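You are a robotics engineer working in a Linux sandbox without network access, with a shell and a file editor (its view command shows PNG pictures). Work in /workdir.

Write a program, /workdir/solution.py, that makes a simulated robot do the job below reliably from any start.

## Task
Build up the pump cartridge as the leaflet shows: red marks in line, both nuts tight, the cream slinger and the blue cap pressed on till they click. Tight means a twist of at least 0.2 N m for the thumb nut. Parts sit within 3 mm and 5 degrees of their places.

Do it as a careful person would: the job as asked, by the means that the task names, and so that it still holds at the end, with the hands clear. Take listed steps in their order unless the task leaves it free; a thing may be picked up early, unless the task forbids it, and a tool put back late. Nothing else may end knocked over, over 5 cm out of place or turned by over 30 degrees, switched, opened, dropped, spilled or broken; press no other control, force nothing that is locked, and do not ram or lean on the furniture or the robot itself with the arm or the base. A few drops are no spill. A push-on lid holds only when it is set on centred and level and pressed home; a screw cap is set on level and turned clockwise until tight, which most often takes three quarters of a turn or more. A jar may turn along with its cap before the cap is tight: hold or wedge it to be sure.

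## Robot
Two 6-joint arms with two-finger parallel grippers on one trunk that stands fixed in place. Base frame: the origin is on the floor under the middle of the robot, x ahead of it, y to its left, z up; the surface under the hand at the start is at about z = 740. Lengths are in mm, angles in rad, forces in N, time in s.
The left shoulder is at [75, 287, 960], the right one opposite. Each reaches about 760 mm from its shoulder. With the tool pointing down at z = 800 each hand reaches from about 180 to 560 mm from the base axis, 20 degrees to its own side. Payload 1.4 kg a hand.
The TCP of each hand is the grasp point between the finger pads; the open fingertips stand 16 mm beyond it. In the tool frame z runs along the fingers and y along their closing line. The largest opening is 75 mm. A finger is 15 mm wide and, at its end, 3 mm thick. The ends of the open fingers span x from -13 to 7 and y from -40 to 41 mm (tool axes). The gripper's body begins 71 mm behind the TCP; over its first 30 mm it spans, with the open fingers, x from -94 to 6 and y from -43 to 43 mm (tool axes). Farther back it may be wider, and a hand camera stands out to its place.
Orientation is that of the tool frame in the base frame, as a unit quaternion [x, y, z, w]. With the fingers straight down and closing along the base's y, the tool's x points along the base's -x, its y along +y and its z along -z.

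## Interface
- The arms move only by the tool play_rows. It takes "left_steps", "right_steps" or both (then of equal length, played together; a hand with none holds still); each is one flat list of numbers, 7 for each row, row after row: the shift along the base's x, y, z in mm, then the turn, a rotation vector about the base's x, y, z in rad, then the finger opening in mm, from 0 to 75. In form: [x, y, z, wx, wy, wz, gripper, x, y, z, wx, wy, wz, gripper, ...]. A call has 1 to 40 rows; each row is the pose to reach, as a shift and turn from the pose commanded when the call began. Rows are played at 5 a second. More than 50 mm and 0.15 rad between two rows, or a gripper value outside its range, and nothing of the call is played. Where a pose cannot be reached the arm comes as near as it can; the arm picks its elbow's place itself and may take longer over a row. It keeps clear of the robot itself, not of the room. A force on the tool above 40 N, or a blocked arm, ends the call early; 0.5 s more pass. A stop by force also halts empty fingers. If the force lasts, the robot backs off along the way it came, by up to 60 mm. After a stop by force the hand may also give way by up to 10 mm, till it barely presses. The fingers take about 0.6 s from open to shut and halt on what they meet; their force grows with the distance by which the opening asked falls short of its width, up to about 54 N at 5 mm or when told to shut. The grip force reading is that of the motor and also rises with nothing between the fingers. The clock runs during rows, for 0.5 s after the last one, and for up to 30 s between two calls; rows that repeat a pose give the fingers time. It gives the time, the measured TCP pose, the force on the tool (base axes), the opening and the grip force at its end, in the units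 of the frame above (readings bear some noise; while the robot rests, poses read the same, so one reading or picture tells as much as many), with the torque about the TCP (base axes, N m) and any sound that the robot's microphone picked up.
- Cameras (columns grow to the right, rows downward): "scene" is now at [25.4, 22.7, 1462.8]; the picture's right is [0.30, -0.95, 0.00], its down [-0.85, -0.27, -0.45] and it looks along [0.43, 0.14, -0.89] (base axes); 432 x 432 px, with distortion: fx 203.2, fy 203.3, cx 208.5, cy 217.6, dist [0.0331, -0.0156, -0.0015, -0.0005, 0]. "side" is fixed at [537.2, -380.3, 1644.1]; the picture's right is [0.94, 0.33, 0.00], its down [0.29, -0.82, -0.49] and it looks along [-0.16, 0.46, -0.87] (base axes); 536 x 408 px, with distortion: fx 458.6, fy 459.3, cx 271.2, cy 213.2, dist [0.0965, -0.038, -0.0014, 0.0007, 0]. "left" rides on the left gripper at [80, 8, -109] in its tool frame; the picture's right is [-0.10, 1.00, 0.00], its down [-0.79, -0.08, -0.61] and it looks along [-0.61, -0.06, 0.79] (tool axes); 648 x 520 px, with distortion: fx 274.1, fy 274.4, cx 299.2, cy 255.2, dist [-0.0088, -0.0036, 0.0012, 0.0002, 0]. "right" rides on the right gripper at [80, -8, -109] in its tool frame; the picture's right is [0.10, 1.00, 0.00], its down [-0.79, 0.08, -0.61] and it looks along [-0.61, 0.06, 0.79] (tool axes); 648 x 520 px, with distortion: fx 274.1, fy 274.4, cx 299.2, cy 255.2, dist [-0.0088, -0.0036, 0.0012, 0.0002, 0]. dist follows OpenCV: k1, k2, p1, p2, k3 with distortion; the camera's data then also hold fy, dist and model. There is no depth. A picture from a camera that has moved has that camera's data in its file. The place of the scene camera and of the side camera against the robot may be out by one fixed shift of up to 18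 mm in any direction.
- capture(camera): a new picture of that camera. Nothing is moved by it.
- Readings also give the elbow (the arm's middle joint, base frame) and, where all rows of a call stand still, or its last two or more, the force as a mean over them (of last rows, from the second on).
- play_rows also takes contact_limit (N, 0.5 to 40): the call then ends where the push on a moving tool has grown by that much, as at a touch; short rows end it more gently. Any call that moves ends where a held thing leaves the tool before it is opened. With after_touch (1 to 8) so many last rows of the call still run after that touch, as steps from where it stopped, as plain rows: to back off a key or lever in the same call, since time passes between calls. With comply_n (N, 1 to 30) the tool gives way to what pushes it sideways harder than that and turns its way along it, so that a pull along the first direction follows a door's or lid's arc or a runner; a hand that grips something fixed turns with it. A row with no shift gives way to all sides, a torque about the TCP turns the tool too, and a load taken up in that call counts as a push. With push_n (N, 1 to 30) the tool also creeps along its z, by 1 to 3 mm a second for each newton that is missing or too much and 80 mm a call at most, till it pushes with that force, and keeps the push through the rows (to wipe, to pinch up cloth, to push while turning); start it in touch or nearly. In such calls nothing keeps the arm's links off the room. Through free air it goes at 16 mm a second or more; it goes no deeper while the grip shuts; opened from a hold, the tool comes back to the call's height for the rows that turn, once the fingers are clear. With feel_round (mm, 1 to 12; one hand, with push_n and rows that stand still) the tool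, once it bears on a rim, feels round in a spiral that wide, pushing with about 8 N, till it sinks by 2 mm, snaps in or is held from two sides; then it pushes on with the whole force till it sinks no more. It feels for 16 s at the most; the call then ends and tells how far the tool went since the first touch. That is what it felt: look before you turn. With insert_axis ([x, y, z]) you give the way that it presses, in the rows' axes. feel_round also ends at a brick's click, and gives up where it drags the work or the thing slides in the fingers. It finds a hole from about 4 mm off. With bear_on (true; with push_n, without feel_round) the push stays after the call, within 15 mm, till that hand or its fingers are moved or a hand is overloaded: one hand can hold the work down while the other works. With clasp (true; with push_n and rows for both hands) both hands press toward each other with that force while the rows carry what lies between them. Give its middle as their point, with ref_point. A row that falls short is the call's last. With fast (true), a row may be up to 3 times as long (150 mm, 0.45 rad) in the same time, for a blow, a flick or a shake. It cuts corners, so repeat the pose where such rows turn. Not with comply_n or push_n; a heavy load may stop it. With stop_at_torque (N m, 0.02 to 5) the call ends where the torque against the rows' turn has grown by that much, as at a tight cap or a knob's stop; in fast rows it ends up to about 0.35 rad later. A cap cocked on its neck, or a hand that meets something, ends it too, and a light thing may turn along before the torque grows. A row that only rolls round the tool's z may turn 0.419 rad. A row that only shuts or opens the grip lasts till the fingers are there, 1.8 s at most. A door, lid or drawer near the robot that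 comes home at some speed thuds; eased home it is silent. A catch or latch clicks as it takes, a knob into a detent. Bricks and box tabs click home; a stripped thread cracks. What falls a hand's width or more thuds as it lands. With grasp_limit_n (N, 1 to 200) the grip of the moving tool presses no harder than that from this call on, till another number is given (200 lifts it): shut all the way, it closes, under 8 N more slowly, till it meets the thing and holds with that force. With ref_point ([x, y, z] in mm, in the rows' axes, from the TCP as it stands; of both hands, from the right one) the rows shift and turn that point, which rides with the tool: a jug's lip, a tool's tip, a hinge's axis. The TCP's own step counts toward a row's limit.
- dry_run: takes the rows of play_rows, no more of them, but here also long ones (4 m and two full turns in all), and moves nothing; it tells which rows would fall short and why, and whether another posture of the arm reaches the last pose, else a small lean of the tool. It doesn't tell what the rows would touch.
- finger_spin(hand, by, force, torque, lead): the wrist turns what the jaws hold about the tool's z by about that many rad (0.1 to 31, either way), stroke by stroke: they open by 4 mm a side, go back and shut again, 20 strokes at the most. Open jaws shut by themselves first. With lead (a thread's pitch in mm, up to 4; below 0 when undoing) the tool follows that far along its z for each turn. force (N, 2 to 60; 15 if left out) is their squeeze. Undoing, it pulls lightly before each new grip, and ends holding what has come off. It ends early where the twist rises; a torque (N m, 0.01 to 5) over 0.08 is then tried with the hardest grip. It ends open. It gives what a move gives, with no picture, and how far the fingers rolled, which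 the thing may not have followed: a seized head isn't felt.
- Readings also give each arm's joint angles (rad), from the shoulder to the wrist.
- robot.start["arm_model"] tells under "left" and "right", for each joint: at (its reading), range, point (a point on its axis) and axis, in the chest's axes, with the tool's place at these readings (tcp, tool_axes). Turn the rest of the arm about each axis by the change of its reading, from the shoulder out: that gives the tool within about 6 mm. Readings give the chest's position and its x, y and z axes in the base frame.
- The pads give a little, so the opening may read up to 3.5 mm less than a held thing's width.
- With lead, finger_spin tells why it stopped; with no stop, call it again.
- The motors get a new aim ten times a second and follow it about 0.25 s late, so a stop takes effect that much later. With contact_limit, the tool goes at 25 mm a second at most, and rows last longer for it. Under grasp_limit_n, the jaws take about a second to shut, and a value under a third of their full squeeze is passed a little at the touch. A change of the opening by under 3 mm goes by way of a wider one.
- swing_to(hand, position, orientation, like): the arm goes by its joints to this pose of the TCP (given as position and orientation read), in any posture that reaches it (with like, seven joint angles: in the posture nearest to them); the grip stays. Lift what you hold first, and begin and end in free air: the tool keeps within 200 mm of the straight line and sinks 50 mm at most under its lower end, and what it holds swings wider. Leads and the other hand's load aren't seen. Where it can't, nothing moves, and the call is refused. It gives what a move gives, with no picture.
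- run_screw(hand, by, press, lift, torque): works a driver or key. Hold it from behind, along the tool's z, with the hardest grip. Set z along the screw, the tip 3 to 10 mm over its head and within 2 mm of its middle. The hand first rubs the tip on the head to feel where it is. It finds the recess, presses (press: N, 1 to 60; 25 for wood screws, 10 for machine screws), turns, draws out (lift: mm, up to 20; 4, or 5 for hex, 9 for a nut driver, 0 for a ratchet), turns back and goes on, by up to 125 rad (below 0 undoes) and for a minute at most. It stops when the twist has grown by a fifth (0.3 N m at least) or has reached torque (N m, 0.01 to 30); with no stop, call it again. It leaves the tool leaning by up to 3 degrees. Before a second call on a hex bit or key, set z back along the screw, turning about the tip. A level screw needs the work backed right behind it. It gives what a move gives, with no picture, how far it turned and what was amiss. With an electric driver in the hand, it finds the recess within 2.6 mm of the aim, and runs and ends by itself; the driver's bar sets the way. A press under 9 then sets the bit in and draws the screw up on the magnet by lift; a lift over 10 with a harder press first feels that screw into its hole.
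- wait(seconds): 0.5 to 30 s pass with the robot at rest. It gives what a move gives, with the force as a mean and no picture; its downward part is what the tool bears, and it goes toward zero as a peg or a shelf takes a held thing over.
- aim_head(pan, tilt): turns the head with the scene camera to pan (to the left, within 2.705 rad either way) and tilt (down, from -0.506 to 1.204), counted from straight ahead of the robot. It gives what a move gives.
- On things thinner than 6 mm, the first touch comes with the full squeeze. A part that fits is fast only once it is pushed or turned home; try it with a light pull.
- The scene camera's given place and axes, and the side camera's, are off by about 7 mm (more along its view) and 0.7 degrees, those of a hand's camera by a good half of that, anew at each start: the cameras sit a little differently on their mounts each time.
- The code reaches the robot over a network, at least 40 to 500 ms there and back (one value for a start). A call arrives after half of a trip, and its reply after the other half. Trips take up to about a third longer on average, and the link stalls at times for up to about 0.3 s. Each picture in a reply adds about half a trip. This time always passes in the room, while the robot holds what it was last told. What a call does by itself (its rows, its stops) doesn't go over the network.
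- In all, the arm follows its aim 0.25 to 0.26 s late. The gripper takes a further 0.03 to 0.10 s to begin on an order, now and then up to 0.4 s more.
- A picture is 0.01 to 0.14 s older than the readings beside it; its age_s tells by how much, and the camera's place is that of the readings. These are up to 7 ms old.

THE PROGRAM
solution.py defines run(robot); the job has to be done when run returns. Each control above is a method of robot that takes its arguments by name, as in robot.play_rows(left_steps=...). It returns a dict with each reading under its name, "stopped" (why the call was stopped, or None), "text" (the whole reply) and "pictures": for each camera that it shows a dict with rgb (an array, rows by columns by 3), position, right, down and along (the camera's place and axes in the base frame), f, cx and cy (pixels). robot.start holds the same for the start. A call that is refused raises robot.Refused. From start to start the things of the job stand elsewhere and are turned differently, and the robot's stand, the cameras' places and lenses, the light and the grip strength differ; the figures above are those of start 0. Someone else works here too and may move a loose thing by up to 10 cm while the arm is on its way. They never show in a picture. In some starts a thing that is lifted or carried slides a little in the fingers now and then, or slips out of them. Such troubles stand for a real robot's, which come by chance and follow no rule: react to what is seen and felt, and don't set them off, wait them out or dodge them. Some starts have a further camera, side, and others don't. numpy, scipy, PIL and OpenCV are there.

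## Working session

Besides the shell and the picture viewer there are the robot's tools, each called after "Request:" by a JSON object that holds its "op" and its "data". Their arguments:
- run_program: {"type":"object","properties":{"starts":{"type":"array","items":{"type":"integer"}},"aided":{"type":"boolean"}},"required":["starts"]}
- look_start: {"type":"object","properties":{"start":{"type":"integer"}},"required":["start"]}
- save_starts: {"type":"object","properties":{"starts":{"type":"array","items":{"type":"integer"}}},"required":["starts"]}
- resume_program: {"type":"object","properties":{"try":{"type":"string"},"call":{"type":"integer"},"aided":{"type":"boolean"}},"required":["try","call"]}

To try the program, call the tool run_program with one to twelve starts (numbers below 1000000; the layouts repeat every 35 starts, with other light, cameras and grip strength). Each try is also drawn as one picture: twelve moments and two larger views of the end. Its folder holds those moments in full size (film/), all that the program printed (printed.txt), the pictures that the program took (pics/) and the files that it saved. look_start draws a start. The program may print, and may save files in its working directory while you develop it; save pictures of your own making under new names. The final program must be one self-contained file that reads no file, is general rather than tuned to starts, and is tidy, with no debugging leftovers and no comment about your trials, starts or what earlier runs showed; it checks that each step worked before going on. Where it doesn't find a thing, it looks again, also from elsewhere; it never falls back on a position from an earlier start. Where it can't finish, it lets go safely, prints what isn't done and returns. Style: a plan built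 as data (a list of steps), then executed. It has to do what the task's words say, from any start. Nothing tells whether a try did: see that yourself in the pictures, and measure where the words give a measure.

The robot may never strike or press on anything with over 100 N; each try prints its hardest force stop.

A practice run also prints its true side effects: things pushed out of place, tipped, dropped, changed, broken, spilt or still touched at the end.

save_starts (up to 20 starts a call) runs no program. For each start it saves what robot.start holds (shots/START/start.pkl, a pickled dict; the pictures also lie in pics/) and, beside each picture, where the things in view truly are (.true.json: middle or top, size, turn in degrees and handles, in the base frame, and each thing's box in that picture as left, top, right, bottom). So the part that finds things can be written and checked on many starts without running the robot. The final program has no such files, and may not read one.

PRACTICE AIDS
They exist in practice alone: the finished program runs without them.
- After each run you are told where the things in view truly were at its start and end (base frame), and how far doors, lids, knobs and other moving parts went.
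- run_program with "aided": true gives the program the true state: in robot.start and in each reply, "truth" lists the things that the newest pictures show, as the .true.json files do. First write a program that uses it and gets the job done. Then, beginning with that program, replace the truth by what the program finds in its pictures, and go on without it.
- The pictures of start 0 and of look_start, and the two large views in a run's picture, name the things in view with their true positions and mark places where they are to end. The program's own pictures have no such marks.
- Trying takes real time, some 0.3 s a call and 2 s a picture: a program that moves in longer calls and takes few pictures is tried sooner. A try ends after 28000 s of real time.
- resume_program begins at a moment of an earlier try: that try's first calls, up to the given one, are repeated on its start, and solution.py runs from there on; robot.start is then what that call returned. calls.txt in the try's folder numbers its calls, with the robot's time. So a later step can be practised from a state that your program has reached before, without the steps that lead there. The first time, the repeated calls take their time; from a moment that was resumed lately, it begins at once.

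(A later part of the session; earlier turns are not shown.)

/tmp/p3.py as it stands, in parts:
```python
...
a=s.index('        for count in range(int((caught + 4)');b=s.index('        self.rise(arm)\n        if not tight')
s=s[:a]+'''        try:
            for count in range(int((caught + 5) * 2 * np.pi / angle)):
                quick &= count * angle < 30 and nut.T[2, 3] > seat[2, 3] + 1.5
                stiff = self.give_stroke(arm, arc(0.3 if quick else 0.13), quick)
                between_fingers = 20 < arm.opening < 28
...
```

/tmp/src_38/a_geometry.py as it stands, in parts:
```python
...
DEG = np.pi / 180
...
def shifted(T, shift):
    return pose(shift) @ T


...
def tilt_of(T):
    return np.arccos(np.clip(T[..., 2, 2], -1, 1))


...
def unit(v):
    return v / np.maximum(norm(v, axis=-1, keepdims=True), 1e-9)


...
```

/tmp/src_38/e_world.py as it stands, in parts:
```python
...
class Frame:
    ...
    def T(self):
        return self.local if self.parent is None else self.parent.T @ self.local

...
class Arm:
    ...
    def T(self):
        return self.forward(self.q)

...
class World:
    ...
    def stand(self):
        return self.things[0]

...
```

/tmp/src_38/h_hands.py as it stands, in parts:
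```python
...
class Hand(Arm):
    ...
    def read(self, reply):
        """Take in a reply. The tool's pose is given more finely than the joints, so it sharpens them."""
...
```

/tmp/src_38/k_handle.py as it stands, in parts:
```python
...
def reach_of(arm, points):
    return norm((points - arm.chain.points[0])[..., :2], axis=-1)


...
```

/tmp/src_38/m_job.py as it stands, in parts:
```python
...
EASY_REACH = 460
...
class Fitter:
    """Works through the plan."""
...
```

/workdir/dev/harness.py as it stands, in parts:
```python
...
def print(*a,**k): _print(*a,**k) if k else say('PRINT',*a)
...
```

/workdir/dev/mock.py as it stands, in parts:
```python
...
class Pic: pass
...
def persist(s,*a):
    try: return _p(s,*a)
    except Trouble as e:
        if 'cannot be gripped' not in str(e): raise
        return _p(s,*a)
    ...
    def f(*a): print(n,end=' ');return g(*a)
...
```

```bash
cd /workdir/dev; python cl.py 035_start249 100-104; python cl.py 035_start279 69-73; python cl.py 035_start272 74-78;python cl.py 035_start260 83-87; python cl.py 035_start246 96-100; sed -n 38,116p ../src/b_robot.py; sed -n 1,155p ../src/e_world.py
```

```text
100 r d 0.0 0.0 0.0 yaw 0.00 | lead 0.6 0.4 0.1 0.001 F -2 -1 0 Mz -0.03 lean 53
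101 r d -0.3 -0.2 -0.3 yaw 0.00 | lead 1.0 0.5 -0.4 0.001 F -4 -2 -0 Mz -0.04 lean 53
102 r d -162.4 41.3 1.5 yaw -0.04 | lead -91.2 18.4 -22.5 0.228 F 15 -2 -0 Mz -0.20 lean 54
103 r d -157.0 35.3 1.5 yaw -0.06 | lead -5.0 6.6 1.0 0.017 F 1 -1 0 Mz -0.08 lean 54
104 r d -159.0 37.0 1.1 yaw -0.05 | lead -3.1 4.9 1.3 0.012 F -1 -1 -0 Mz -0.05 lean 54
69 l d 0.0 0.0 0.0 yaw 0.00 | lead 0.3 -1.7 -0.0 -0.002 F -1 0 -1 Mz 0.03 lean 52
70 l d -0.4 -1.6 -0.1 yaw -0.00 | lead 0.5 -0.7 -0.1 0.000 F -3 1 2 Mz 0.06 lean 52
71 l d -85.9 22.2 -3.8 yaw 0.05 | lead -81.7 4.8 -35.8 -0.093 F 12 -3 0 Mz 0.36 lean 51
72 l d -79.2 23.2 -0.1 yaw 0.06 | lead -6.0 -1.7 -3.0 -0.009 F 1 -0 -1 Mz -0.04 lean 52
73 l d -79.4 23.1 -0.4 yaw 0.06 | lead -5.8 -1.7 -2.7 -0.009 F 0 0 1 Mz 0.04 lean 52
74 l d 0.0 0.0 0.0 yaw 0.00 | lead 0.8 0.8 -1.2 0.000 F -1 1 1 Mz 0.00 lean 30
75 l d 1.4 0.3 -0.2 yaw 0.00 | lead -0.4 0.6 -1.4 -0.001 F -2 -1 1 Mz 0.22 lean 30
76 l d -54.9 -11.7 -2.2 yaw 0.09 | lead -85.1 -27.0 -12.5 -0.165 F 17 5 0 Mz 0.45 lean 30
77 l d -48.7 -8.0 -0.8 yaw 0.11 | lead -6.1 -3.3 -1.7 -0.015 F 3 -1 -2 Mz 0.03 lean 30
78 l d -51.5 -8.3 -0.6 yaw 0.10 | lead -3.3 -3.0 -1.9 -0.004 F -0 0 -1 Mz 0.02 lean 30
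83 l d 0.0 0.0 0.0 yaw 0.00 | lead -0.5 0.2 -1.2 0.000 F 1 0 0 Mz -0.01 lean 15
84 l d -0.8 -0.2 -0.3 yaw -0.00 | lead 0.2 0.5 -1.2 0.001 F 3 0 1 Mz 0.01 lean 15
85 l d -65.8 -9.3 -1.9 yaw 0.03 | lead -87.4 -8.7 -13.9 0.001 F 14 5 3 Mz 0.06 lean 16
86 l d -61.5 -7.4 -0.7 yaw 0.03 | lead -4.5 -1.7 -1.6 -0.002 F 4 0 0 Mz -0.04 lean 16
87 l d -62.1 -7.5 -0.8 yaw 0.03 | lead -3.9 -1.6 -1.6 -0.003 F 1 0 0 Mz -0.03 lean 16
96 l d 0.0 0.0 0.0 yaw 0.00 | lead 0.5 -0.5 0.6 0.003 F -1 -0 0 Mz 0.04 lean 52
97 l d 0.4 -0.4 0.3 yaw 0.00 | lead 0.2 -0.3 0.3 0.002 F -1 1 -0 Mz 0.04 lean 52
98 l d -121.9 -14.7 -0.6 yaw 0.09 | lead -82.9 -11.2 -29.6 -0.196 F 14 1 1 Mz 0.60 lean 52
99 l d -115.7 -10.7 1.3 yaw 0.11 | lead -6.0 -4.2 -1.5 -0.016 F 4 0 -0 Mz -0.23 lean 53
100 l d -117.1 -12.9 1.6 yaw 0.10 | lead -4.7 -2.0 -1.8 -0.007 F 1 -0 -1 Mz 0.02 lean 53
    def __init__(self, opening):
        super().__init__(*finger(1, opening)[:2], *finger(-1, opening)[:2])
        for solid in self.solids:
            solid.sharp[:] = False

    def edges(self, eye):
        edges = super().edges(eye)
        return edges[(edges[:, 6] % 4 == SIDE) | (edges[:, 2] == TIP)]


class Chain:
    """The joints of one arm as it is built. Every method takes one posture or pose, or a stack of them."""

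    RANGE = np.array([[-2.583, 3.019], [-1.536, 2.059], [0.035, 3.054], [-1.536, 1.536], [0.035, 3.107],
                      [-2.059, 2.059]])

    def __init__(self, side):
        self.side = side
        self.points = np.array([[x, side * 300, z] for x, z in
                                ((60, 919), (80, 960), (80, 1224), (20, 1469), (20, 1543), (20, 1543))], float)
        self.axes = np.array([-side * Z, Y, Y, Y, -side * X, Y])
        self.tool = pose((64, side * 133.7, 1543)) @ turn(X, side * np.pi / 2)
        along = unit(np.array([-0.6094, -side * 0.0597, 0.7906]))
        right = unit(np.cross(along, Z))
        self.mount = pose(CAMERA * (1, side, 1), np.c_[right, np.cross(along, right), along])

    def frames(self, q):
        """The tool's pose, and a point on each joint's axis with that axis."""
        T, points, axes = pose(np.zeros(np.shape(q)[:-1] + (3,))), [], []
        for k, (point, axis) in enumerate(zip(self.points, self.axes)):
            points.append(T[..., :3, :3] @ point + T[..., :3, 3])
            axes.append(T[..., :3, :3] @ axis)
            joint = turn(axis, q[..., k])
            joint[..., :3, 3] = point - joint[..., :3, :3] @ point
            T = T @ joint
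        return T @ self.tool, np.stack(points, -2), np.stack(axes, -2)

    def forward(self, q):
        return self.frames(q)[0]

    def inverse(self, T):
        """The posture for a pose of the tool; not a number where the arm is too short."""
        s, x, z = self.side, T[..., :3, 0], T[..., :3, 2]
        wrist = T[..., :3, 3] - 166.3 * z - 44 * x - (60, s * 300, 960)
        out = unit(wrist * (1, 1, 0))
        across = np.cross(Z, out)
        pitch = np.arctan2((z * out).sum(-1), z[..., 2]) % (2 * np.pi)
        u, v = (wrist * out).sum(-1) - 20 - 74 * np.sin(pitch), wrist[..., 2] - 74 * np.cos(pitch)
        upper, fore = 264, np.hypot(60, 245)
        cos = (u * u + v * v - upper ** 2 - fore ** 2) / (2 * upper * fore)
        bend = np.arccos(np.where(np.abs(cos) < 0.99, cos, np.nan))
        shoulder = np.arctan2(u, v) - np.arctan2(fore * np.sin(bend), upper + fore * cos)
        elbow = bend + np.arctan2(60, 245)
        level = out * np.cos(pitch)[..., None] - Z * np.sin(pitch)[..., None]
        return np.stack([-s * np.arctan2(out[..., 1], out[..., 0]), shoulder, elbow, pitch - shoulder - elbow,
                         np.arccos(np.clip(-s * (z * across).sum(-1), -1, 1)),
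                         np.arctan2(-s * (np.cross(level, x) * z).sum(-1), (level * x).sum(-1))], -1)

    def room(self, q):
        """How far a posture is from the nearest end of a joint's travel, or from a straight elbow or wrist."""
        ends = np.minimum(q - self.RANGE[:, 0], self.RANGE[:, 1] - q).min(-1)
        return np.nan_to_num(np.minimum.reduce([ends, q[..., 2] - 0.38, 1.35 - np.abs(q[..., 4] - np.pi / 2)]), nan=-1)

    def jacobian(self, q):
        """How the tool shifts and turns, in the base's axes, with each joint."""
        T, points, axes = self.frames(q)
        return np.swapaxes(np.concatenate([np.cross(axes, T[..., None, :3, 3] - points), axes], -1), -1, -2)

    def weight(self, q, held=None):
        """The torque (N m) that the arm's own weight and that of a held thing put on each joint."""
        T, points, axes = self.frames(q)
        p = np.moveaxis(points, -2, 0)
        masses = [(1, 1.47, (p[1] + p[2]) / 2), (2, 0.98, (p[2] + p[3]) / 2), (3, 0.47, 0.2 * p[3] + 0.8 * p[4]),
                  (5, 1.1, p[4] + T[..., :3, :3] @ (6, 0, 67))]
        if held:
            masses.append((5, held.kind.mass, T[..., :3, :] @ held.local @ (*held.shape.centre, 1)))
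        lever = sum(mass * (centre[..., None, :] - points) * (np.arange(6) <= joint)[:, None]
                    for joint, mass, centre in masses)
        return (lever[..., 0] * axes[..., 1] - lever[..., 1] * axes[..., 0]) * 9.81e-3


# ---------------------------------------------------------------- what is known of the arms and the things

class Frame:
    """Something with a pose in a parent's frame, whose six unknowns the world model keeps track of."""

    def __init__(self, world, T, covariance, parent=None):
        self.world, self.local, self.parent = world, T, parent
        self.columns = world.enrol(self, covariance)

    @property
    def T(self):
        return self.local if self.parent is None else self.parent.T @ self.local

    def motion(self):
        """How the pose moves, in its own axes, with each unknown of the world model."""
        if self.parent is None:
            J = np.zeros((6, len(self.world.P)))
        else:
            J = adjoint(inv(self.local)) @ self.parent.motion()
        J[:, self.columns] += np.eye(6)
        return J

    def correct(self, d):
        self.local = self.local @ twist(d)

    def loosen(self, covariance):
        self.world.P[self.columns, self.columns] += covariance

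    def reset(self, local, covariance, parent=None):
        self.local, self.parent = local, parent
        self.world.P[self.columns] = self.world.P[:, self.columns] = 0
        self.loosen(covariance)

    def reframe(self, change):
        """Lay the frame's axes differently, with no change in what is known."""
        A, P = adjoint(inv(change)), self.world.P
        P[self.columns] = A @ P[self.columns]
        P[:, self.columns] = P[:, self.columns] @ A.T
        self.local = self.local @ change

    def attach(self, parent):
        """From now on ride with another parent (None: the room)."""
        local, J, P = self.T, self.motion(), self.world.P
        if parent is not None:
            local = inv(parent.T) @ local
            J = J - adjoint(inv(local)) @ parent.motion()
        P[self.columns] = J @ P
        P[:, self.columns] = P @ J.T
        self.local, self.parent = local, parent


class Thing(Frame):
    def __init__(self, world, kind, T, covariance):
        super().__init__(world, T, covariance)
        self.kind, self.shape, self.fitted = kind, kind.shape, False
        self.proof = 0.0  # how much the pictures so far speak for its lying this way round

    @property
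    def centre(self):
        return apply(self.T, self.shape.centre)

    @property
    def body(self):
        return self.shape, self.T

    @property
    def in_hand(self):
        return isinstance(self.parent, Arm)


class Arm:
    """Where an arm's tool truly is, from its readings and the errors of its joints as far as they are learnt."""

    BASE, OFFSET, GAIN, FLEX, SLACK = (slice(k, k + 6) for k in range(0, 30, 6))
    WRIST = slice(9, 12)
    UNITS = np.r_[np.ones(3), np.full(9, DEG), np.repeat([0.01, 0.001, DEG], 6)]
    USUAL = UNITS * np.ravel([(0, 0, 0, 0, -0.9, 0), (0, 0.8, 0, 0.5, 0, 0), (0, -0.5, 0.25, 0.45, -0.4, 0),
                              (0, 1.5, 0, 10, 6.8, 1), (0, 0, 0, 0, 0, 0)])
    SPREAD = UNITS * np.ravel([(3, 3, 2.5, 0.3, 0.4, 0.3), (0.5, 0.6, 0.6, 3.2, 2.3, 2.6),
                               (0.4, 0.4, 0.6, 0.4, 0.3, 0.2), (1.2, 1, 1.2, 2, 2, 2),
                               (0.12, 0.12, 0.12, 0.2, 0.2, 0.3)])

    def __init__(self, world, name):
        self.world, self.name = world, name
        self.chain = Chain(1 if name == "left" else -1)
        self.usual_weight = self.chain.weight(MID_POSTURE)
        self.q, self.opening, self.held = MID_POSTURE, WIDEST, None
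        self.force, self.torque = np.zeros(3), np.zeros(3)
        self.errors = self.columns = self.camera = None

    def enrol(self):
        """Begin with the usual errors. The wrist's offsets turn the tool but hardly shift it when it points down."""
        side, spread = self.chain.side, np.diag(self.SPREAD)
        spread[:3, self.WRIST] = [(229, -22, 0), (0, -103 * side, 43 * side), (-38, -15, -7)] * self.SPREAD[self.WRIST]
        self.errors, self.columns = self.USUAL.copy(), self.world.enrol(self, spread @ spread.T)
        self.camera = Frame(self.world, self.chain.mount, scatter((2.7, 2.7, 4.7), 0.3), self)

    @property
    def base(self):
        return pose(self.chain.points[0]) @ twist(self.errors[self.BASE]) @ pose(-self.chain.points[0])

    @property
    def T(self):
        return self.forward(self.q)

    @property
    def body(self):
        return gripper(round(self.opening, 1)), self.T

    def weight(self, q):
        return self.chain.weight(q, self.held) - self.usual_weight

    def error(self, q):
        e = self.errors
        return e[self.OFFSET] + e[self.GAIN] * (q - MID_POSTURE) + e[self.FLEX] * self.weight(q) + e[self.SLACK]

    def forward(self, q):
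        return self.base @ self.chain.forward(q + self.error(q))

    def inverse(self, T):
        q = true = self.chain.inverse(inv(self.base) @ T)
        for _ in range(3):
            q = true - self.error(q)
        return q

    def true_posture(self, q):
        """The posture in which an arm with no errors would have its tool where this one has it at q."""
        return self.chain.inverse(self.forward(q))

    def room(self, q):
        return np.minimum(self.chain.room(q), self.chain.room(self.true_posture(q)))

    def motion(self):
        T, base = self.T, self.base
        joints = np.kron(np.eye(2), T[:3, :3].T @ base[:3, :3]) @ self.chain.jacobian(self.q + self.error(self.q))
        J = np.zeros((6, len(self.world.P)))
        J[:, self.columns] = np.hstack([adjoint(inv(T) @ base @ pose(self.chain.points[0])), joints,
                                        joints * (self.q - MID_POSTURE), joints * self.weight(self.q), joints])
        return J

    def correct(self, d):
        self.errors += d

    def slacken(self, keep):
        """Forget all but a share of what is known of the joints' play."""
        P, slack = self.world.P, np.r_[self.columns][self.SLACK]
        self.errors[self.SLACK] *= keep
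        P[slack] *= keep
        P[:, slack] *= keep
        P[slack, slack] += (1 - keep ** 2) * self.SPREAD[self.SLACK] ** 2

    def moved(self, q, opening):
        if norm(q - self.q) > 0.0015:
```

```bash
cd /workdir/dev; cat mock.py; sed -n 118,200p ../src/g_clear.py | tail -42
```

```text
"""dev: a perfect robot without pictures, to shake out errors in the logic"""
import core,os,sys
os.makedirs('/tmp/mock',exist_ok=True);os.chdir('/tmp/mock')
exec('''
class R:
    Refused=KeyError
def play(s,postures,opening=None,**o):
    postures=np.array(postures)
    if np.isnan(postures).any(): raise Trouble("nan")
    s.aim(postures);CNT[0]+=1;CNT[1]+=len(postures)*.2+.8
    if opening is not None: s.asked=opening
    s.q=s.goal=postures[-1];s.opening=max(s.asked,W[0] if s.asked==0 else 0) if not s.held else s.width
    p=np.atleast_2d(s.push)[-1];s.torque=-1.1*p[3:]+(0,0,.5*('fast' not in o));s.world.clicks+=p[2]<-23
    if 'stop_at_torque' in o: s.q=s.goal=postures[3];raise Stopped('torque grew')
Hand.play=play;W=[0];CNT=[0,0]
class Pic: pass
def look(s):
    p=Pic();p.arm=s;p.T=s.camera.T;return p
Hand.look=look
World.sight=lambda s,p,a,f,sh,least=0:Fit(f.T,0,60,100)
_c=close_on
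def close_on(a,t,g): W[0]=g.width or g.opening-10;_c(a,t,g);W[0]=24;print(a.name[0]+str(round(g.width)),end=' ')
_lose=World.lose;GONE=[]
def lose(s,t):
    if t.kind is not STAND and t.parent is None and t.kind not in PLATES: t.local=raised(t.local,-gap_below(t.shape,t.T,s.bodies(t)))
    if t.kind is not STAND: print('LOSE',end=' ');s.things.remove(t);GONE.append(t)
World.lose=lose
def seek_lost(s):
    while GONE: s.world.things.append(GONE.pop())
Fitter.seek_lost=seek_lost
_p=Fitter.persist
def persist(s,*a):
    try: return _p(s,*a)
    except Trouble as e:
        if 'cannot be gripped' not in str(e): raise
        return _p(s,*a)
Fitter.persist=persist
Fitter.inspect=lambda *a:(.5,0);_st=Fitter.start_thread
def st_(s,a):
    try: _st(s,a)
    except Trouble as e:
        if 'catch' not in str(e): raise
Fitter.start_thread=st_;way_round=lambda *a:30
_w=Hand.way_to
def way_to(s,q,o=None):
    try: return _w(s,q,o)
    except Trouble:
        o=s.world.other(s);print([(s.forward(x)[:3,3].round(),x,arm_gap(s,x,40).round(),mutual_gap(s,x,o,o.q).round(),body_gap(hand_balls(s,x,40),s.world.obstacles()).round()) for x in (s.goal,q)]);raise
Hand.way_to=way_to
def tr(n):
    g=globals()[n]
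    def f(*a): print(n,end=' ');return g(*a)
    globals()[n]=f
for n in ('pass_on','set_down','slide_stand','improvised','drag'): tr(n)
_la=Hand.look_at
def look_at(s,pts,*a,**k):
    p=_la(s,pts,*a,**k)
    if p is None or norm(p.T[:3,3]-pts[0])>320: print('NOVIEW' if p is None else 'far',end=' ')
    return p
Hand.look_at=look_at
ATTEMPTS=1
for r in sys.argv[1:]:
    w=layout(int(r));f=Fitter.__new__(Fitter);f.world=w;f.placed={};w.lost=[];w.clicks=0;CNT[:]=0,0;t0=time.time()
    for a in w.arms: a.q=a.goal=rest_posture(a);a.opening=30;a.stay();a.width=0
    print('\\n##',r,int(r)%35,w.stand.centre.round(),end=' ')
    try: f.persist(f.bring_stand_near)
    except Trouble as e: print('GAVE UP',e,end=' ')
    print(w.stand.centre.round(),end=' ')
    for k,st in enumerate(PLAN):
        if all(t.fitted for t in w.all(st.kind)): t=w.add(st.kind,f.seat(st),scatter(1,1));t.fitted=True;continue
        print(f'|{k+1}',end=' ')
        try: f.persist(f.carry_out,st)
        except Trouble as e:
            import traceback;print('GAVE UP',e,[(x.name,x.lineno) for x in traceback.extract_tb(e.__traceback__)][2:],end=' ')
            if st not in f.placed: t=w.holder.held if w.holder else [t for t in w.all(st.kind) if not t.fitted][0];t.reset(f.seat(st),scatter(1,1));t.fitted=True
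            for a in w.arms: a.held=None;a.q=a.goal=rest_posture(a)
    f.persist(f.leave);print(np.round(CNT),round(time.time()-t0),flush=True)
''',core.__dict__)
                    lengths[a, b] = lengths[b, a] = 0
                    break
                open_legs.add((a, b))
            else:
                return nodes[path]
    return None


def viewpoints(arm, points, elevation, taken=(), shun=(), floor=TABLE, along=np.zeros(3)):
    """Postures from which the arm's camera has a near and open view of some points, the best first.

    The view should rise at about `elevation` degrees, differ from the eyes taken so far and, if a line is given, run
    along it. The hand stays above `floor`, and the arm keeps clear of the other one in each of the postures to shun.
    """
    world, count, target, mount = arm.world, 4000, np.mean(points, 0), arm.chain.mount
    other = world.other(arm)
    yaw, pitch, roll = RANDOM.uniform((-150, -55, -45), (150, 100, 45), (count, 3)).T * DEG
    distance = 120 + 260 * RANDOM.uniform(0, 1, count) ** 2 + 1.5 * norm(points - target, axis=1).max()
    rays = unit(RANDOM.uniform((-0.75, -0.8, 1), (0.75, 0.1, 1), (count, 3))) @ mount[:3, :3].T
    turns = turn(Z, yaw) @ turn(Y, -pitch) @ turn(X, roll) @ DOWN
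    tools = pose(target) @ turns @ pose(-mount[:3, 3] - distance[:, None] * rays)
    q, back = arm.inverse(tools), -(turns[:, :3, :3] @ rays[..., None])[..., 0]
    cost = distance / 70 + 2 * np.abs(np.arcsin(back[:, 2]) - elevation * DEG) + 0.3 * norm(q - arm.q, axis=1)
    cost -= 5 * np.abs(back @ along)
    for eye in taken:
        cost += 3 * np.maximum(back @ unit(eye - target) - 0.3, 0)
    seen = apply(inv(tools @ mount), points)
    framed = np.all(np.abs(seen[..., :2]) < (1, 0.86) * seen[..., 2:], axis=(1, 2))
    some = np.flatnonzero((arm.room(q) > 0.08) & framed & (tools[:, 2, 3] > floor + TIP))
    some = some[np.argsort(cost[some])]
    covered = gripper(round(arm.opening)).hides(apply(inv(tools[some]), points).reshape(-1, 3), mount[:3, 3], 4)
    some = some[~covered.reshape(len(some), len(points)).any(1)]
    some = some[free_gap(arm, q[some], arm.opening) > 18]
    for posture in shun:
        some = some[mutual_gap(arm, q[some], other, posture) > 18]
    some = some[:30]
    screens = [other.body] + [body for body in near(world.obstacles(), target, 80) if body[0].radius > 50]
    for k in some:
        eye = target + distance[k] * back[k]
        hidden = [shape.hides(apply(inv(T), points), apply(inv(T), eye), -1) for shape, T in screens]
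        cost[k] += 4 * np.any(hidden, axis=0).mean()
    return q[some[np.argsort(cost[some])]]
```

```bash
cd /workdir/dev; python - <<'EOF'
s=open('mock.py').read()
s=s.replace("ATTEMPTS=1\n","""ATTEMPTS=1;EASY_REACH=9999
_lo=Fitter.lower
def lower(s,a,st,t): _lo(s,a,st,t);print(f'<{a.name[0]}{180-tilt_of(a.T)/DEG:.0f}>',end=' ')
Fitter.lower=lower
_sk=stroke
def stroke(a,n):
    r=_sk(a,n)
    if r[1] is not None: print(f'stroke {a.name[0]} {r[2]:.1f} lean {180-tilt_of(n.T@r[1].G)/DEG:.0f}',end=' ')
    return r
""")
s=s.replace("    try: f.persist(f.bring_stand_near)","    w.stand.local=shifted(w.stand.T,38*unit((w.left.chain.points[0]-w.stand.centre)*(1,1,0)));print([round(reach_of(a,w.stand.centre)) for a in w.arms])\n    try: f.persist(f.bring_stand_near)")
open('mock2.py','w').write(s)
EOF
(timeout 560 python mock2.py 7 15 1 18 > /tmp/m1.txt 2>&1 &) ; timeout 560 python mock2.py 14 4 31 19 > /tmp/m2.txt 2>&1; sleep 5; cat /tmp/m1.txt /tmp/m2.txt | sed 's/pass_on/P/g;s/set_down/S/g' | cut -c1-1500
```

```text
## 7 7 [631.  74. 795.] [576, 661]
[596.  88. 795.] |1 l6 <l60> |2 r6 <r60> |3 l32 <l30> |4 l14 S l8 <l30> |5 l4 P r4 <r57> |6 r4 S l4 S l4 S l4 S l4 S l4 S GAVE UP no grip was found from which the long vane can be fitted [('persist', 494), ('carry_out', 452), ('place', 312), ('fetch', 177)] |7 l60 P r60 <r60> |8 l32 <l30> |9 l12 <l30> |10 r4 <r55> |11 r4 S l4 S l4 S l4 S l4 S l4 S GAVE UP no grip was found from which the short vane can be fitted [('persist', 494), ('carry_out', 452), ('place', 312), ('fetch', 177)] |12 r60 <r57> |13 r18 <r41> |14 l18 <l45> |15 r24 <r41> stroke l 1.6 lean 37 stroke r 1.0 lean 45 |16 r24 S l24 <l30> stroke l 1.8 lean 37 stroke r 0.8 lean 57 |17 r24 <r54> |18 l24 <l30> |19 l14 <l37> |20 r14 S l14 S l14 S l14 S l14 S l14 S GAVE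 UP no grip was found from which the red valve can be fitted [('persist', 494), ('carry_out', 452), ('place', 312), ('fetch', 177)] [ 570. 1883.] 246

## 15 15 [611. 284. 795.] [513, 778]
[573. 285. 795.] |1 l6 <l22> |2 l6 <l7> |3 l32 <l0> |4 l14 <l49> |5 l4 <l22> |6 l4 <l15> |7 improvised l0 S LOSE l60 <l15> |8 l32 <l15> |9 l12 <l22> |10 l4 <l22> |11 l4 S l4 <l22> |12 l60 <l15> |13 l18 <l22> |14 l18 <l30> |15 l24 <l22> stroke l 1.8 lean 30 |16 improvised l0 S LOSE l24 <l0> stroke l 2.9 lean 7 stroke r 0.5 lean 75 |17 l24 <l37> |18 r24 S l24 <l0> |19 l14 far <l55> |20 l14 <l37> [ 415. 1474.] 116

## 1 1 [566. 100. 795.] [506, 627]
[531. 114. 795.] |1 l6 <l60> |2 l6 <l37> |3 l32 <l15> |4 l8 <l22> |5 l4 <l22> |6 l4 <l15> |7 l60 <l15> |8 l60 <l15> |9 l12 <l30> |10 l4 <l22> |11 r13 S l4 <l8> |12 l60 S l60 <l15> |13 l18 <l37> |14 r18 <r45> |15 r24 <r37> stroke l 1.8 lean 22 stroke r 1.3 lean 45 |16 r24 <r45> stroke l 2.9 lean 7 stroke r 1.0 lean 49 |17 l24 <l22> |18 r24 <r41> |19 l14 <l37> |20 r14 S l14 <l22> [ 409. 1410.] 88

## 14 14 [616.  75. 795.] [562, 650]
[581.  89. 795.] |1 l6 far <l30> |2 r6 <r48> |3 l60 <l22> |4 l14 <l30> |5 l4 <l22> |6 l4 <l30> |7 l60 <l30> |8 l60 <l30> |9 l12 <l30> |10 l4 <l37> |11 improvised r0 S LOSE l4 S l4 S l4 S l4 S l4 S GAVE UP no grip was found from which the short vane can be fitted [('persist', 494), ('carry_out', 452), ('place', 312), ('fetch', 177)] |12 l60 <l30> |13 r18 <r37> |14 l18 <l45> |15 l24 <l23> stroke l 1.8 lean 22 stroke r 1.3 lean 45 |16 r24 <r51> stroke l 1.3 lean 41 stroke r 0.8 lean 55 |17 l24 <l30> |18 r24 <r45> |19 r14 S l14 <l15> |20 r14 <r51> [ 439. 1488.] 130

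## 4 4 [603. 111. 795.] [537, 661]
[567. 123. 795.] |1 l6 <l22> |2 l6 <l37> |3 l32 <l22> |4 l42 P r14 <r54> |5 r4 S r4 S l4 S l4 S l4 S l4 S GAVE UP no grip was found from which the long vane can be fitted [('persist', 494), ('carry_out', 452), ('place', 312), ('fetch', 177)] |6 r4 <r49> |7 improvised l0 S LOSE r60 <r51> |8 l32 <l37> |9 l12 <l22> |10 r4 S l4 S l4 S l4 S l4 S l4 S GAVE UP no grip was found from which the short vane can be fitted [('persist', 494), ('carry_out', 452), ('place', 312), ('fetch', 177)] |11 r4 <r48> |12 l60 S r60 <r51> |13 l18 far <l38> |14 r18 <r37> |15 l24 <l38> stroke l 1.8 lean 30 stroke r 0.8 lean 60 |16 r24 <r54> stroke l 2.1 lean 30 stroke r 1.6 lean 51 |17 l24 <l38> |18 l24 <l41> |19 l14 <l30> |20 r14 <r52> [ 509. 1703.] 219

## 31 31 [606. 229. 795.] [513, 737]
[568. 234. 795.] |1 l6 <l15> |2 l6 <l22> |3 l60 <l15> |4 l14 <l67> |5 l4 <l22> |6 l4 <l15> |7 improvised drag LOSE l60 <l52> |8 l32 <l15> |9 l12 <l7> |10 l4 <l22> |11 l4 <l37> |12 l60 S l60 <l15> |13 l18 <l37> |14 l18 <l45> |15 l24 <l22> stroke l 1.6 lean 30 stroke r 0.3 lean 75 |16 l24 <l60> stroke l 2.9 lean 8 stroke r 0.8 lean 68 |17 r24 S l24 <l0> |18 r24 S l24 <l0> |19 l14 far <l55> |20 l14 <l15> [ 407. 1442.] 98

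## 19 19 [566. 117. 795.] [500, 637]
[530. 130. 795.] |1 l6 <l15> |2 l6 <l37> |3 l60 far <l0> |4 l42 P r14 <r45> |5 l4 <l30> |6 l4 <l15> |7 l60 <l15> |8 l60 <l7> |9 l12 <l15> |10 l4 <l15> |11 r4 <r37> |12 l60 <l22> |13 l18 <l37> |14 r18 <r37> |15 l24 <l37> stroke l 2.4 lean 22 stroke r 0.8 lean 54 |16 r24 P l24 <l22> stroke l 2.9 lean 7 stroke r 1.6 lean 45 |17 l24 <l30> |18 l24 <l37> |19 r14 S l14 <l22> |20 r14 S l14 <l30> [ 413. 1438.] 81
```

```bash
cd /workdir; grep -n "STAND\b\|FIXTURES" src/[d-k]_*.py src/z_*.py | cut -c1-170; sed -n 20,112p src/f_find.py; sed -n 195,256p src/f_find.py; grep -n "def between" -A5 src/a_geometry.py
```

```text
src/e_world.py:188:        if thing.kind is not STAND:
src/f_find.py:82:    if kind in FIXTURES:
src/f_find.py:83:        return turn(Z, angles({LEAFLET: 1, STAND: 24}.get(kind, 4)))
src/j_survey.py:81:        for some in singles if kind is STAND else [pictures]:
src/j_survey.py:83:            if best.merit > (0.62 if kind is STAND else 0.4):
src/j_survey.py:96:        if thing.parent is None and thing.kind not in FIXTURES and floor_under([thing.centre], [tray.body]) > TABLE:
src/j_survey.py:106:        if thing.kind in (STAND, PARTS_TRAY, PLATE_TRAY) and norm(thing.centre - point) < thing.shape.radius + 70:
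src/j_survey.py:108:            if thing.kind is not STAND and fit.seen > 400 and fit.quality < 0.2:
src/j_survey.py:182:    for kind in FIXTURES:
src/j_survey.py:192:            world.sight(picture, picture.arm, thing, thing.shape, 0.45 if kind is STAND else 0.3)
src/j_survey.py:194:    either_way = [(STAND, T) for T in stand.T @ turn(Z, angles(2))]
src/j_survey.py:234:    for spot in islice(spots(STAND, pictures, [], within(stand.centre, 140)), 1 if pictures else 0):
src/j_survey.py:235:        finding = identify([STAND], spot, pictures, [], 10)
src/k_handle.py:61:        if thing.kind not in (STAND, *NESTS) or abs(thing.T[2, 2]) < 0.5:
src/k_handle.py:196:        gaps = np.array([(np.abs(points - share * ways) - STAND.size[:2] / 2).max(2).min(1)
src/k_handle.py:199:        cost[touched[thing]] += np.inf if thing.kind in FIXTURES else 1.5
src/k_handle.py:229:    arm.line(arm.T @ pose(-STAND.standoff * Z), pace=12)
    wood = (norm(hue, axis=2) < 0.09).astype(np.float32) + 1e-4
    ground = cv2.blur(light[..., 1] * wood, (61, 61)) / cv2.blur(wood, (61, 61))
    tints = np.clip(np.dstack([hue, light[..., 1] - ground]), (-0.65, -0.9, -1.98), (0.72, 0.72, 1.98))
    return (tints * 64).round().astype(np.int8)


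def likeness(tints, colour):
    return np.exp(-0.5 * (((tints / np.float32(64) - np.float32(colour[0])) / np.float32(colour[1])) ** 2).sum(-1))


def from_above(pictures, height, value, bodies=(), unseen=0.0):
    """The mean of value(tints) over the pictures for each cell of the grid, at this height over the table."""
    total, weights = 0.02 * unseen, 0.02
    for picture in pictures:
        coarse = GRID[::4, ::4] + (1.5 * CELL, 1.5 * CELL, height)
        spread = np.dstack([picture.pixels(coarse), (300 / norm(coarse - picture.T[:3, 3], axis=2)) ** 3])
        spread = cv2.resize(spread.astype(np.float32), GRID.shape[1::-1])
        clear = np.float32(1) - (widened(picture.cover(picture.grippers), 8) | widened(picture.cover(bodies), 3))
        seen = cv2.remap(np.dstack([value(tint(picture)) * clear, clear]), spread[..., :2], None, cv2.INTER_LINEAR)
        total, weights = total + seen[..., 0] * spread[..., 2], weights + seen[..., 1] * spread[..., 2]
    return total / weights


def bench_outline(pictures):
    """The cells of the grid that lie on the wooden bench."""
    wood = from_above(pictures, 0, lambda tints: likeness(tints, WOOD)) > 0.55
    _, labels, stats, _ = cv2.connectedComponentsWithStats(1 - widened(~wood, 4))
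    largest = labels == 1 + stats[1:, cv2.CC_STAT_AREA].argmax()
    hull = cv2.convexHull(cv2.findNonZero(largest.astype(np.uint8)))
    return widened(cv2.fillConvexPoly(np.zeros(wood.shape, np.uint8), hull, 1), 4)


def pale_wood(tints):
    """Above zero on the trays' wood, below zero on the bench's."""
    return np.clip(tints @ np.float32([-0.4, 0.15, 0.05]), -1, 1) * likeness(tints, WOOD)


def spots(kind, pictures, bodies, area):
    """Patches of the kind's colour and size within an area, the clearest first, as poses of their middles."""
    length, width = (26, 26) if kind in ROTORS else np.maximum(kind.size[:2], 11)
    band = 15 if length > 50 else 8
    half = int((np.hypot(length, width) / 2 + band) / CELL) + 2
    cells = np.dstack(np.mgrid[-half:half + 1, -half:half + 1]) * CELL
    yaws = np.arange(-np.pi / 2, np.pi / 2, 12 / length) if length > 50 else [0]
    best, where = np.zeros(GRID.shape[:2]), np.zeros(GRID.shape[:2] + (2,))
    for height in (13,) if length > 120 else (9, 22, 35):
        value = pale_wood if kind.colour is WOOD else lambda tints: likeness(tints, kind.colour)
        seen = from_above(pictures, height, value, bodies)
        for yaw in yaws:
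            outside = (np.abs(cells @ turn(Z, yaw)[:2, :2]) - (length / 2, width / 2)).max(2)
            inner, outer = (outside < 0) & (outside > -30), (outside > 0) & (outside < band)
            score = cv2.filter2D(seen, -1, np.float32(inner / inner.sum() - outer / outer.sum())) * area
            where[score > best] = height, yaw
            best = np.maximum(best, score)
    while best.max() > 0.03:
        cell = np.unravel_index(best.argmax(), best.shape)
        yield flat(*GRID[cell][:2], TABLE + where[cell][0], where[cell][1])
        best[norm(GRID - GRID[cell], axis=2) < min(width + 5, 55)] = 0


def attitudes(kind, upright):
    """The ways a thing may stand (some on their heads too), or else lean on an edge or lie fallen over."""
    if kind in FIXTURES:
        return turn(Z, angles({LEAFLET: 1, STAND: 24}.get(kind, 4)))
    if kind in PLATES:
        tilts, spins = [(13, 8), (23, 8)], np.add.outer(angles(2), (-0.25, 0, 0.25)).ravel()
    else:
        tilts = [(30, 10), (60, 12), (90, 20)] + [(120, 16), (150, 8), (180, 1)] * (not kind.reversible)
        spins = [0] if kind.alike == ROUND else angles(16)[:8:1 if upright else 2]
    if upright:
        tilts = [(0, 1)] + [(180, 1)] * (kind in (NUT, BUSH, CAP, VALVE))
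    return [turn(Z, way) @ turn(Y, tilt * DEG) @ turn(Z, spin - way * (tilt < 45))
            for tilt, count in tilts for way in angles(count) for spin in spins]


def best_views(pictures, centre, radius, bodies, count):
    """Near views of a place from directions that differ."""
    ring = centre + np.c_[circle(min(radius, 60)), np.zeros(len(circle(min(radius, 60))))][::4]
    worth = {}
    for picture in pictures:
        free = picture.shows(picture.pixels(ring), 8)
        for shape, T in picture.grippers:
            free &= ~shape.hides(apply(inv(T), ring), apply(inv(T), picture.T[:3, 3]), 2)
        if free.mean() > 0.5:
            worth[picture] = free.mean() ** 2 / picture.distance(centre)
    views = []
    while worth and len(views) < count:
        views.append(View(max(worth, key=worth.get), centre, radius, bodies))
        way = unit(centre - views[-1].eye)
        worth = {p: w * min(0.4 + norm(unit(centre - p.T[:3, 3]) - way), 1) for p, w in worth.items()
                 if p is not views[-1].picture}
    return views

    if not views:
        return Finding()
    reach = [off * view.picture.focal[0] / view.picture.distance(centre) for view in views]
    coloured = [likeness(tint(view.picture)[view.window], guesses[0][0].colour)
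                * (1 - widened(view.picture.cover(known * loose + view.picture.grippers, view.corner, view.size), 2))
                for view in views]

    def explained(shape, T):
        inside = sum((widened(view.picture.cover([(shape, T)], view.corner, view.size), 1) * colour).sum()
                     for view, colour in zip(views, coloured))
        return (inside + 1) / (sum(colour.sum() for colour in coloured) + 3)

    def rough(kind, T):
        shifts, agreed, seen = zip(*[view.slide(kind.shape, T, far) for view, far in zip(views[:2], reach)])
        moved = nudged(kind.shape, T, prior, views[:2], shifts)
        return sum(agreed) / (sum(seen) + 10) + 0.3 * explained(kind.shape, moved), T, moved

    findings = []
    for kind in dict.fromkeys(kind for kind, _ in guesses):
        for _, T, moved in sorted((rough(*guess) for guess in guesses if guess[0] is kind), key=lambda r: -r[0])[:6]:
            fit = align(kind.shape, T, prior, views, 3 + radius / 25, max(1.3 * np.mean(reach) / off, 1.5), moved)
            merit = fit.matched / (fit.seen + 10)
            if loose and radius < 80:
                merit += 0.3 * (explained(kind.shape, fit.T) - 1)
                merit -= 0.03 * max(abs(gap_below(kind.shape, fit.T, near(bodies, centre, radius))) - 3, 0)
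            proof = way_round(kind, fit.T, pictures, bodies)
            details = fit.holes / (fit.seen + 10) * radius / 25 + 0.04 * np.tanh(proof / 20)
            findings.append((merit + details, Finding(merit, kind, fit.T, proof)))
    return max(findings, key=lambda entry: entry[0])[1]


def identify(kinds, spot, pictures, bodies, off=6.0):
    """Which of some kinds of one colour lies at about this spot, and how."""
    def resting(kind, attitude):
        T = spot @ attitude @ pose(-kind.shape.centre)
        corners = apply(T, kind.shape.corners)
        floor = floor_under(corners, supports)
        levels = np.unique(np.r_[floor, floor_under(apply(spot, np.c_[circle(12), np.zeros(20)]), supports)].round())
        return [raised(T, (np.minimum(floor, level) - corners[:, 2]).max()) for level in levels]

    def guesses(upright):
        return [(kind, T) for kind in kinds for attitude in attitudes(kind, upright) for T in resting(kind, attitude)]

    def best(guesses, lean):
        prior = scatter((off, off, min(1.5 * lean, off)), (lean, lean, 12), pose(kinds[0].shape.centre))
        return recognise(guesses, prior, pictures, bodies)

    small = kinds[0].size[0] < 120
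    supports = near(bodies, spot[:3, 3], 60) * int(small)
    standing = best(guesses(True), 3.5 if len(pictures) == 1 else 0.7)
    standing.merit += 0.06
    if standing.merit > (0.7 if kinds[0] in PLATES else 0.58) or not small or standing.kind is None:
        return standing
    leaning = best(guesses(False), 12)
    changes = [pose(R=rot(9 * DEG * np.r_[np.eye(3), -np.eye(3)]))] + [turn(Z, angles(14)[1:7])] * (kinds[0] in ROTORS)
    for _ in range(4 * (0.1 < leaning.merit < 0.65)):
        merit, middle = leaning.merit, pose(leaning.kind.shape.centre)
        for turns in changes:
            leaning = max(leaning, best([(leaning.kind, T) for T in leaning.T @ middle @ turns @ inv(middle)], 8))
        if leaning.merit < merit + 0.02:
            break
    return max(standing, leaning)
77:def between(A, B, shares):
78-    """Poses on the straight way from A to B."""
79-    d = np.outer(shares, untwist(inv(A) @ B))
80-    return A @ pose(d[:, :3], rot(d[:, 3:]))
81-
82-
```

```bash
cd /workdir/runs; for f in 03[2-7]*/log.txt; do grep -A14 " improvised " $f | grep -v "see \|settle\|back_off\|before\|after\|close_looks\|identify" | grep " improvised \|close_on\|drag " | cut -c1-125 | sed "s|^|${f%%/*} |" | sed 's/_start/ /'; done | head -90; cat ../dev/x2.py
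```

```text
033 181  783 improvised red valve 2.0 open 22 lean 56 at [ 1.  1. 14.] across [-0.6  0.7 -0.5] [2.1s]
033 181  790 close_on TROUBLE the fingers, 0.3 mm apart, missed the red valve
033 181  805 improvised red valve  [0.3s]
033 181  818 improvised red valve  [0.4s]
033 181  831 improvised red valve  [0.5s]
033 189  399 improvised short vane 3.6 open 34 lean 50 at [-3. -1. 13.] across [ 0.9 -0.3 -0. ] [2.4s]
033 189  406 close_on 2.8 of 0.0 [0.0s]
034 211  366 improvised end cover 7.2 open 55 lean 47 at [37.  2. 24.] across [-0.8  0.1  0.5] [4.9s]
034 211  381 improvised end cover inf open 55 lean 23 at [ 29. -18.  24.] across [ 0.1 -0.9 -0.3] [5.3s]
034 211  396 improvised end cover 5.6 open 57 lean 44 at [32. -3. 13.] across [-1.   0.2  0.1] [4.5s]
034 216  698 improvised red valve 2.4 open 24 lean 56 at [ 2. -1. 14.] across [-0.5  0.7 -0.4] [2.2s]
034 216  705 close_on TROUBLE the fingers, 0.0 mm apart, missed the red valve
034 216  720 improvised red valve  [0.3s]
034 216  741 improvised red valve  [0.4s]
034 216  762 improvised red valve  [0.4s]
034 219  416 improvised end cover 0.8 open 35 lean 72 at [49.  8. 14.] across [ 0.2 -0.  -1. ] [5.1s]
034 219  422 close_on 11.8 of 0.0 [0.0s]
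034 224  371 improvised short vane 4.9 open 34 lean 49 at [-0. -2. 12.] across [ 1.  -0.3  0. ] [2.4s]
034 224  377 close_on 12.0 of 0.0 [0.0s]
034 225  312 improvised middle plate 0.9 open 75 lean 1 at [-5.  1. -1.] across [-0.  1.  0.] [6.0s]
034 225  319 close_on 60.0 of 0.0 [0.0s]
034 226  374 improvised thin stator ring 1.2 open 57 lean 52 at [ 29. -17.   7.] across [ 0.8 -0.4 -0.5] [4.1s]
034 226  380 close_on 35.0 of 0.0 [0.0s]
034 233  250 improvised middle plate 0.5 open 71 lean 49 at [11. -2.  1.] across [-0.  -1.  -0.1] [4.7s]
034 233  256 close_on 60.3 of 0.0 [0.0s]
034 233  314 improvised short rotor 0.7 open 64 lean 59 at [ -6. -17.  43.] across [ 0.4  0.9 -0. ] [2.7s]
034 233  322 close_on TROUBLE the fingers, 0.3 mm apart, missed the short rotor
034 233  337 improvised short rotor 2.0 open 34 lean 62 at [-4. -1. 40.] across [ 0.9 -0.1  0.3] [3.1s]
034 233  344 close_on 10.9 of 0.0 [0.0s]
034 233  682 improvised slinger inf open 38 lean 50 at [-13.  -9.  24.] across [-0.4  0.9  0.2] [3.1s]
034 238  276 improvised middle plate 2.9 open 66 lean 8 at [-32.   1.   6.] across [-0.  1.  0.] [3.3s]
034 238  282 close_on 59.6 of 0.0 [0.0s]
034 241  286 improvised middle plate 7.2 open 65 lean 52 at [31. -2. 23.] across [ 0.9 -0.1 -0.4] [3.8s]
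034 241  302 improvised middle plate 7.2 open 59 lean 47 at [-31.   1.  20.] across [-0.9 -0.  -0.3] [4.8s]
034 241  323 improvised middle plate 5.2 open 64 lean 47 at [ 30. -13.  11.] across [ 0.9 -0.3 -0.1] [4.2s]
034 241  339 improvised middle plate 7.3 open 31 lean 46 at [-43.   1.  16.] across [-0.9  0.  -0.3] [4.5s]
034 244  228 improvised middle plate 2.7 open 71 lean 0 at [25. -5.  5.] across [-0. -1.  0.] [3.9s]
034 244  235 close_on TROUBLE the fingers, 70.5 mm apart, missed the middle plate
034 244  244 improvised middle plate 3.9 open 75 lean 0 at [-11.   5.   4.] across [-0. -1.  0.] [4.4s]
034 244  251 close_on TROUBLE the fingers, 75.0 mm apart, missed the middle plate
034 244  259 improvised middle plate 4.5 open 74 lean 0 at [-28.  -5.   4.] across [ 0.4 -0.9 -0. ] [4.4s]
034 244  266 close_on TROUBLE the fingers, 74.9 mm apart, missed the middle plate
034 244  274 improvised middle plate 3.7 open 73 lean 0 at [27. -4.  5.] across [0.4 0.9 0. ] [4.0s]
034 244  281 close_on 60.9 of 0.0 [0.0s]
035 249  297 improvised middle plate 3.7 open 41 lean 52 at [ 41. -11.  15.] across [ 0.5 -0.1 -0.9] [3.4s]
035 249  303 close_on 11.4 of 0.0 [0.0s]
035 260  239 improvised middle plate 2.9 open 27 lean 65 at [29. 22. 13.] across [-0.  0. -1.] [4.5s]
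035 260  246 close_on TROUBLE the fingers, 0.0 mm apart, missed the middle plate
035 260  261 improvised middle plate 5.2 open 33 lean 44 at [-45.  -2.  12.] across [ 0.7 -0.1  0.7] [5.0s]
035 260  269 drag middle plate cost 5.10 at [-0.  6. 22.] lean 23 shift [  -0. -150.    0.] [0.4s]
035 260  275 improvised middle plate inf open 45 lean 52 at [ 38. -17.  27.] across [-0.5 -0.9  0.1] [5.0s]
035 260  283 drag middle plate cost 1.07 at [-44.  -1.  17.] lean 49 shift [43. 12.  0.] [0.6s]
035 260  378 improvised short vane 3.8 open 33 lean 11 at [-4.  7.  6.] across [ 0. -1. -0.] [4.0s]
035 260  401 improvised short vane 7.7 open 43 lean 7 at [-6.  3.  6.] across [0.6 0.  0.8] [3.6s]
035 260  403 drag TROUBLE the left arm cannot go straight there
035 260  405 improvised short vane  [1.0s]
035 260  417 improvised short vane 7.4 open 39 lean 0 at [-4.  2. 11.] across [1.  0.  0.1] [3.1s]
035 260  425 drag short vane cost 4.53 at [ 5.  7. 10.] lean 5 shift [-87. -23.   0.] [0.7s]
035 260  893 improvised slinger inf open 43 lean 53 at [ -2. -17.  28.] across [0.  0.9 0.5] [3.1s]
035 260  901 drag slinger cost 4.51 at [ 3.  1. 16.] lean 43 shift [ 12. -43.   0.] [0.6s]
035 260  907 improvised slinger inf open 30 lean 49 at [ -4. -14.  21.] across [0.6 0.3 0.7] [3.0s]
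035 260  915 drag slinger cost 4.51 at [ 3.  1. 16.] lean 42 shift [ -0. -45.   0.] [0.4s]
035 272  285 improvised thin stator ring 1.6 open 39 lean 43 at [ 16. -18.   6.] across [-0.3  0.7  0.7] [4.9s]
035 272  291 close_on 22.9 of 0.0 [0.0s]
035 272  412 improvised short vane 1.5 open 50 lean 47 at [-4. -1.  8.] across [ 1.  -0.3 -0. ] [4.6s]
035 272  419 close_on 12.0 of 0.0 [0.0s]
035 276  300 improvised middle plate 7.2 open 37 lean 46 at [-41.   0.  16.] across [-1.   0.  -0.3] [4.5s]
035 276  308 drag middle plate cost 1.02 at [ 2. -1. 18.] lean 48 shift [-78.  45.   0.] [0.5s]
035 279  224 improvised middle plate 3.8 open 75 lean 0 at [14. -5.  4.] across [-0.  1.  0.] [4.1s]
035 279  232 drag middle plate cost 0.99 at [ 0. -0. 14.] lean 3 shift [39. 22.  0.] [0.4s]
037 251   63 improvised red valve 3.7 open 33 lean 59 at [ 3.  0. 18.] across [-0.7  0.5 -0.6] [2.9s]
037 251   72 close_on TROUBLE the fingers, 0.0 mm apart, missed the red valve
037 251   87 improvised red valve  [0.4s]
037 251   95 drag red valve cost 4.54 at [-2.  1. -4.] lean 58 shift [-45. -78.   0.] [0.3s]
037 286   57 improvised red valve 3.8 open 41 lean 59 at [ 7. -2. 21.] across [-0.7  0.5 -0.6] [2.3s]
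037 286   67 close_on TROUBLE the fingers, 0.0 mm apart, missed the red valve
037 286   82 improvised red valve inf open 13 lean 61 at [  9.  15. -12.] across [ 0.4 -0.4  0.8] [2.7s]
037 286   90 drag red valve cost 4.54 at [-2.  1. -4.] lean 58 shift [-45. -78.   0.] [0.3s]
037 286  125 improvised red valve  [0.3s]
037 286  129 drag TROUBLE the right arm cannot go straight there
037 321   57 improvised red valve 3.5 open 36 lean 57 at [ 5. -5. 16.] across [-0.6  0.7 -0.4] [2.6s]
037 321   67 close_on TROUBLE the fingers, 0.1 mm apart, missed the red valve
ATTEMPTS=3;LIMIT[0]=1000
def main(robot):
    f=Fitter(robot);w=f.world;rng=np.random.default_rng(int(os.getcwd().split('start')[-1]))
    f.persist(f.survey);say('found',len(w.things));checkpoint(f,'survey')
    def topple(kind,attempt):
        f.seek_lost()
        if not w.holder:
            g,a,t=cheapest((picking(a,t,t.T),a,t) for a in w.arms for t in w.all(kind) if not t.fitted)
            if tilt_of(t.T)>1: return
            pick(a,t,g)
        a=w.holder;t=a.held;keep=t.local
        for tool in islice(resting_places(a,a),int(rng.integers(0,24)),None):
            c=apply(tool@t.local,t.shape.centre)
            for k in range(20):
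                y=rng.uniform(0,7);T=raised(pose(c)@turn(np.array([np.cos(y),np.sin(y),0]),0.75)@pose(-c)@tool,12)
                if np.isfinite(posture_cost(a,[T[None],raised(T,60)[None]],np.array([30.])))[0] and hand_gap(T[None],4,30,w.obstacles())[0]>4.5 and tilt_of(T)>2.2:
                    set_down(a,T);return
    far=int(os.getcwd().split('start')[-1])%35==6
    kinds=[VALVE] if far else [SHORT_VANE,[PIN,LONG_VANE,NUT,CAP][int(rng.integers(4))],SHORT_VANE]
    if far:
        _shut=Hand.shut
        def shut(s,*a):
            p=s.look();say('before',p.n,s.T[:3,3],lean(s.T),s.T[:3,1],s.q,s.force,ab(VALVE));_shut(s,*a);p=s.look();say('after',p.n,s.opening,ab(VALVE))
        Hand.shut=shut
    for kind in kinds[:5]:
        try:
            far or f.persist(topple,kind);f.seek_lost()
            k=max(k for k,s in enumerate(PLAN) if s.kind is kind);st=PLAN[k];ghosts=[]
            hidden=[t for t in w.all(kind) if tilt_of(t.T)<1 and not far]
            for t in hidden: t.fitted=True
            for s in PLAN[:k]:
                if s.kind is kind: continue
                t=w.add(s.kind,f.seat(s),scatter(1,1));t.fitted=True;w.things.insert(1,w.things.pop());ghosts.append(t)
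            say('TOPPLED',kind.name,[(t.centre.round(),round(tilt_of(t.T)/DEG)) for t in w.all(kind) if not t.fitted],ab(kind))
            def get(attempt):
                f.wishes={};return f.fetch(st)
            try:
                a,g=f.persist(get);a.lift(30);sight_held(a,a.look());say('GOT',kind.name,a.name,a.opening,round(tilt_of(a.held.T)/DEG),ab(kind))
            finally:
                w.things=[t for t in w.things if t not in ghosts]
                for t in hidden: t.fitted=False
            f.put_aside(a)
        except TimeUp: raise
        except Exception as e:
            say('GAVE UP',kind.name,repr(e));traceback.print_exc(file=LOG)
            with suppress(Trouble):
                f.recover()
                if w.holder: f.put_aside(w.holder)
        checkpoint(f,'0 '+kind.name)
run=guarded(main)
```

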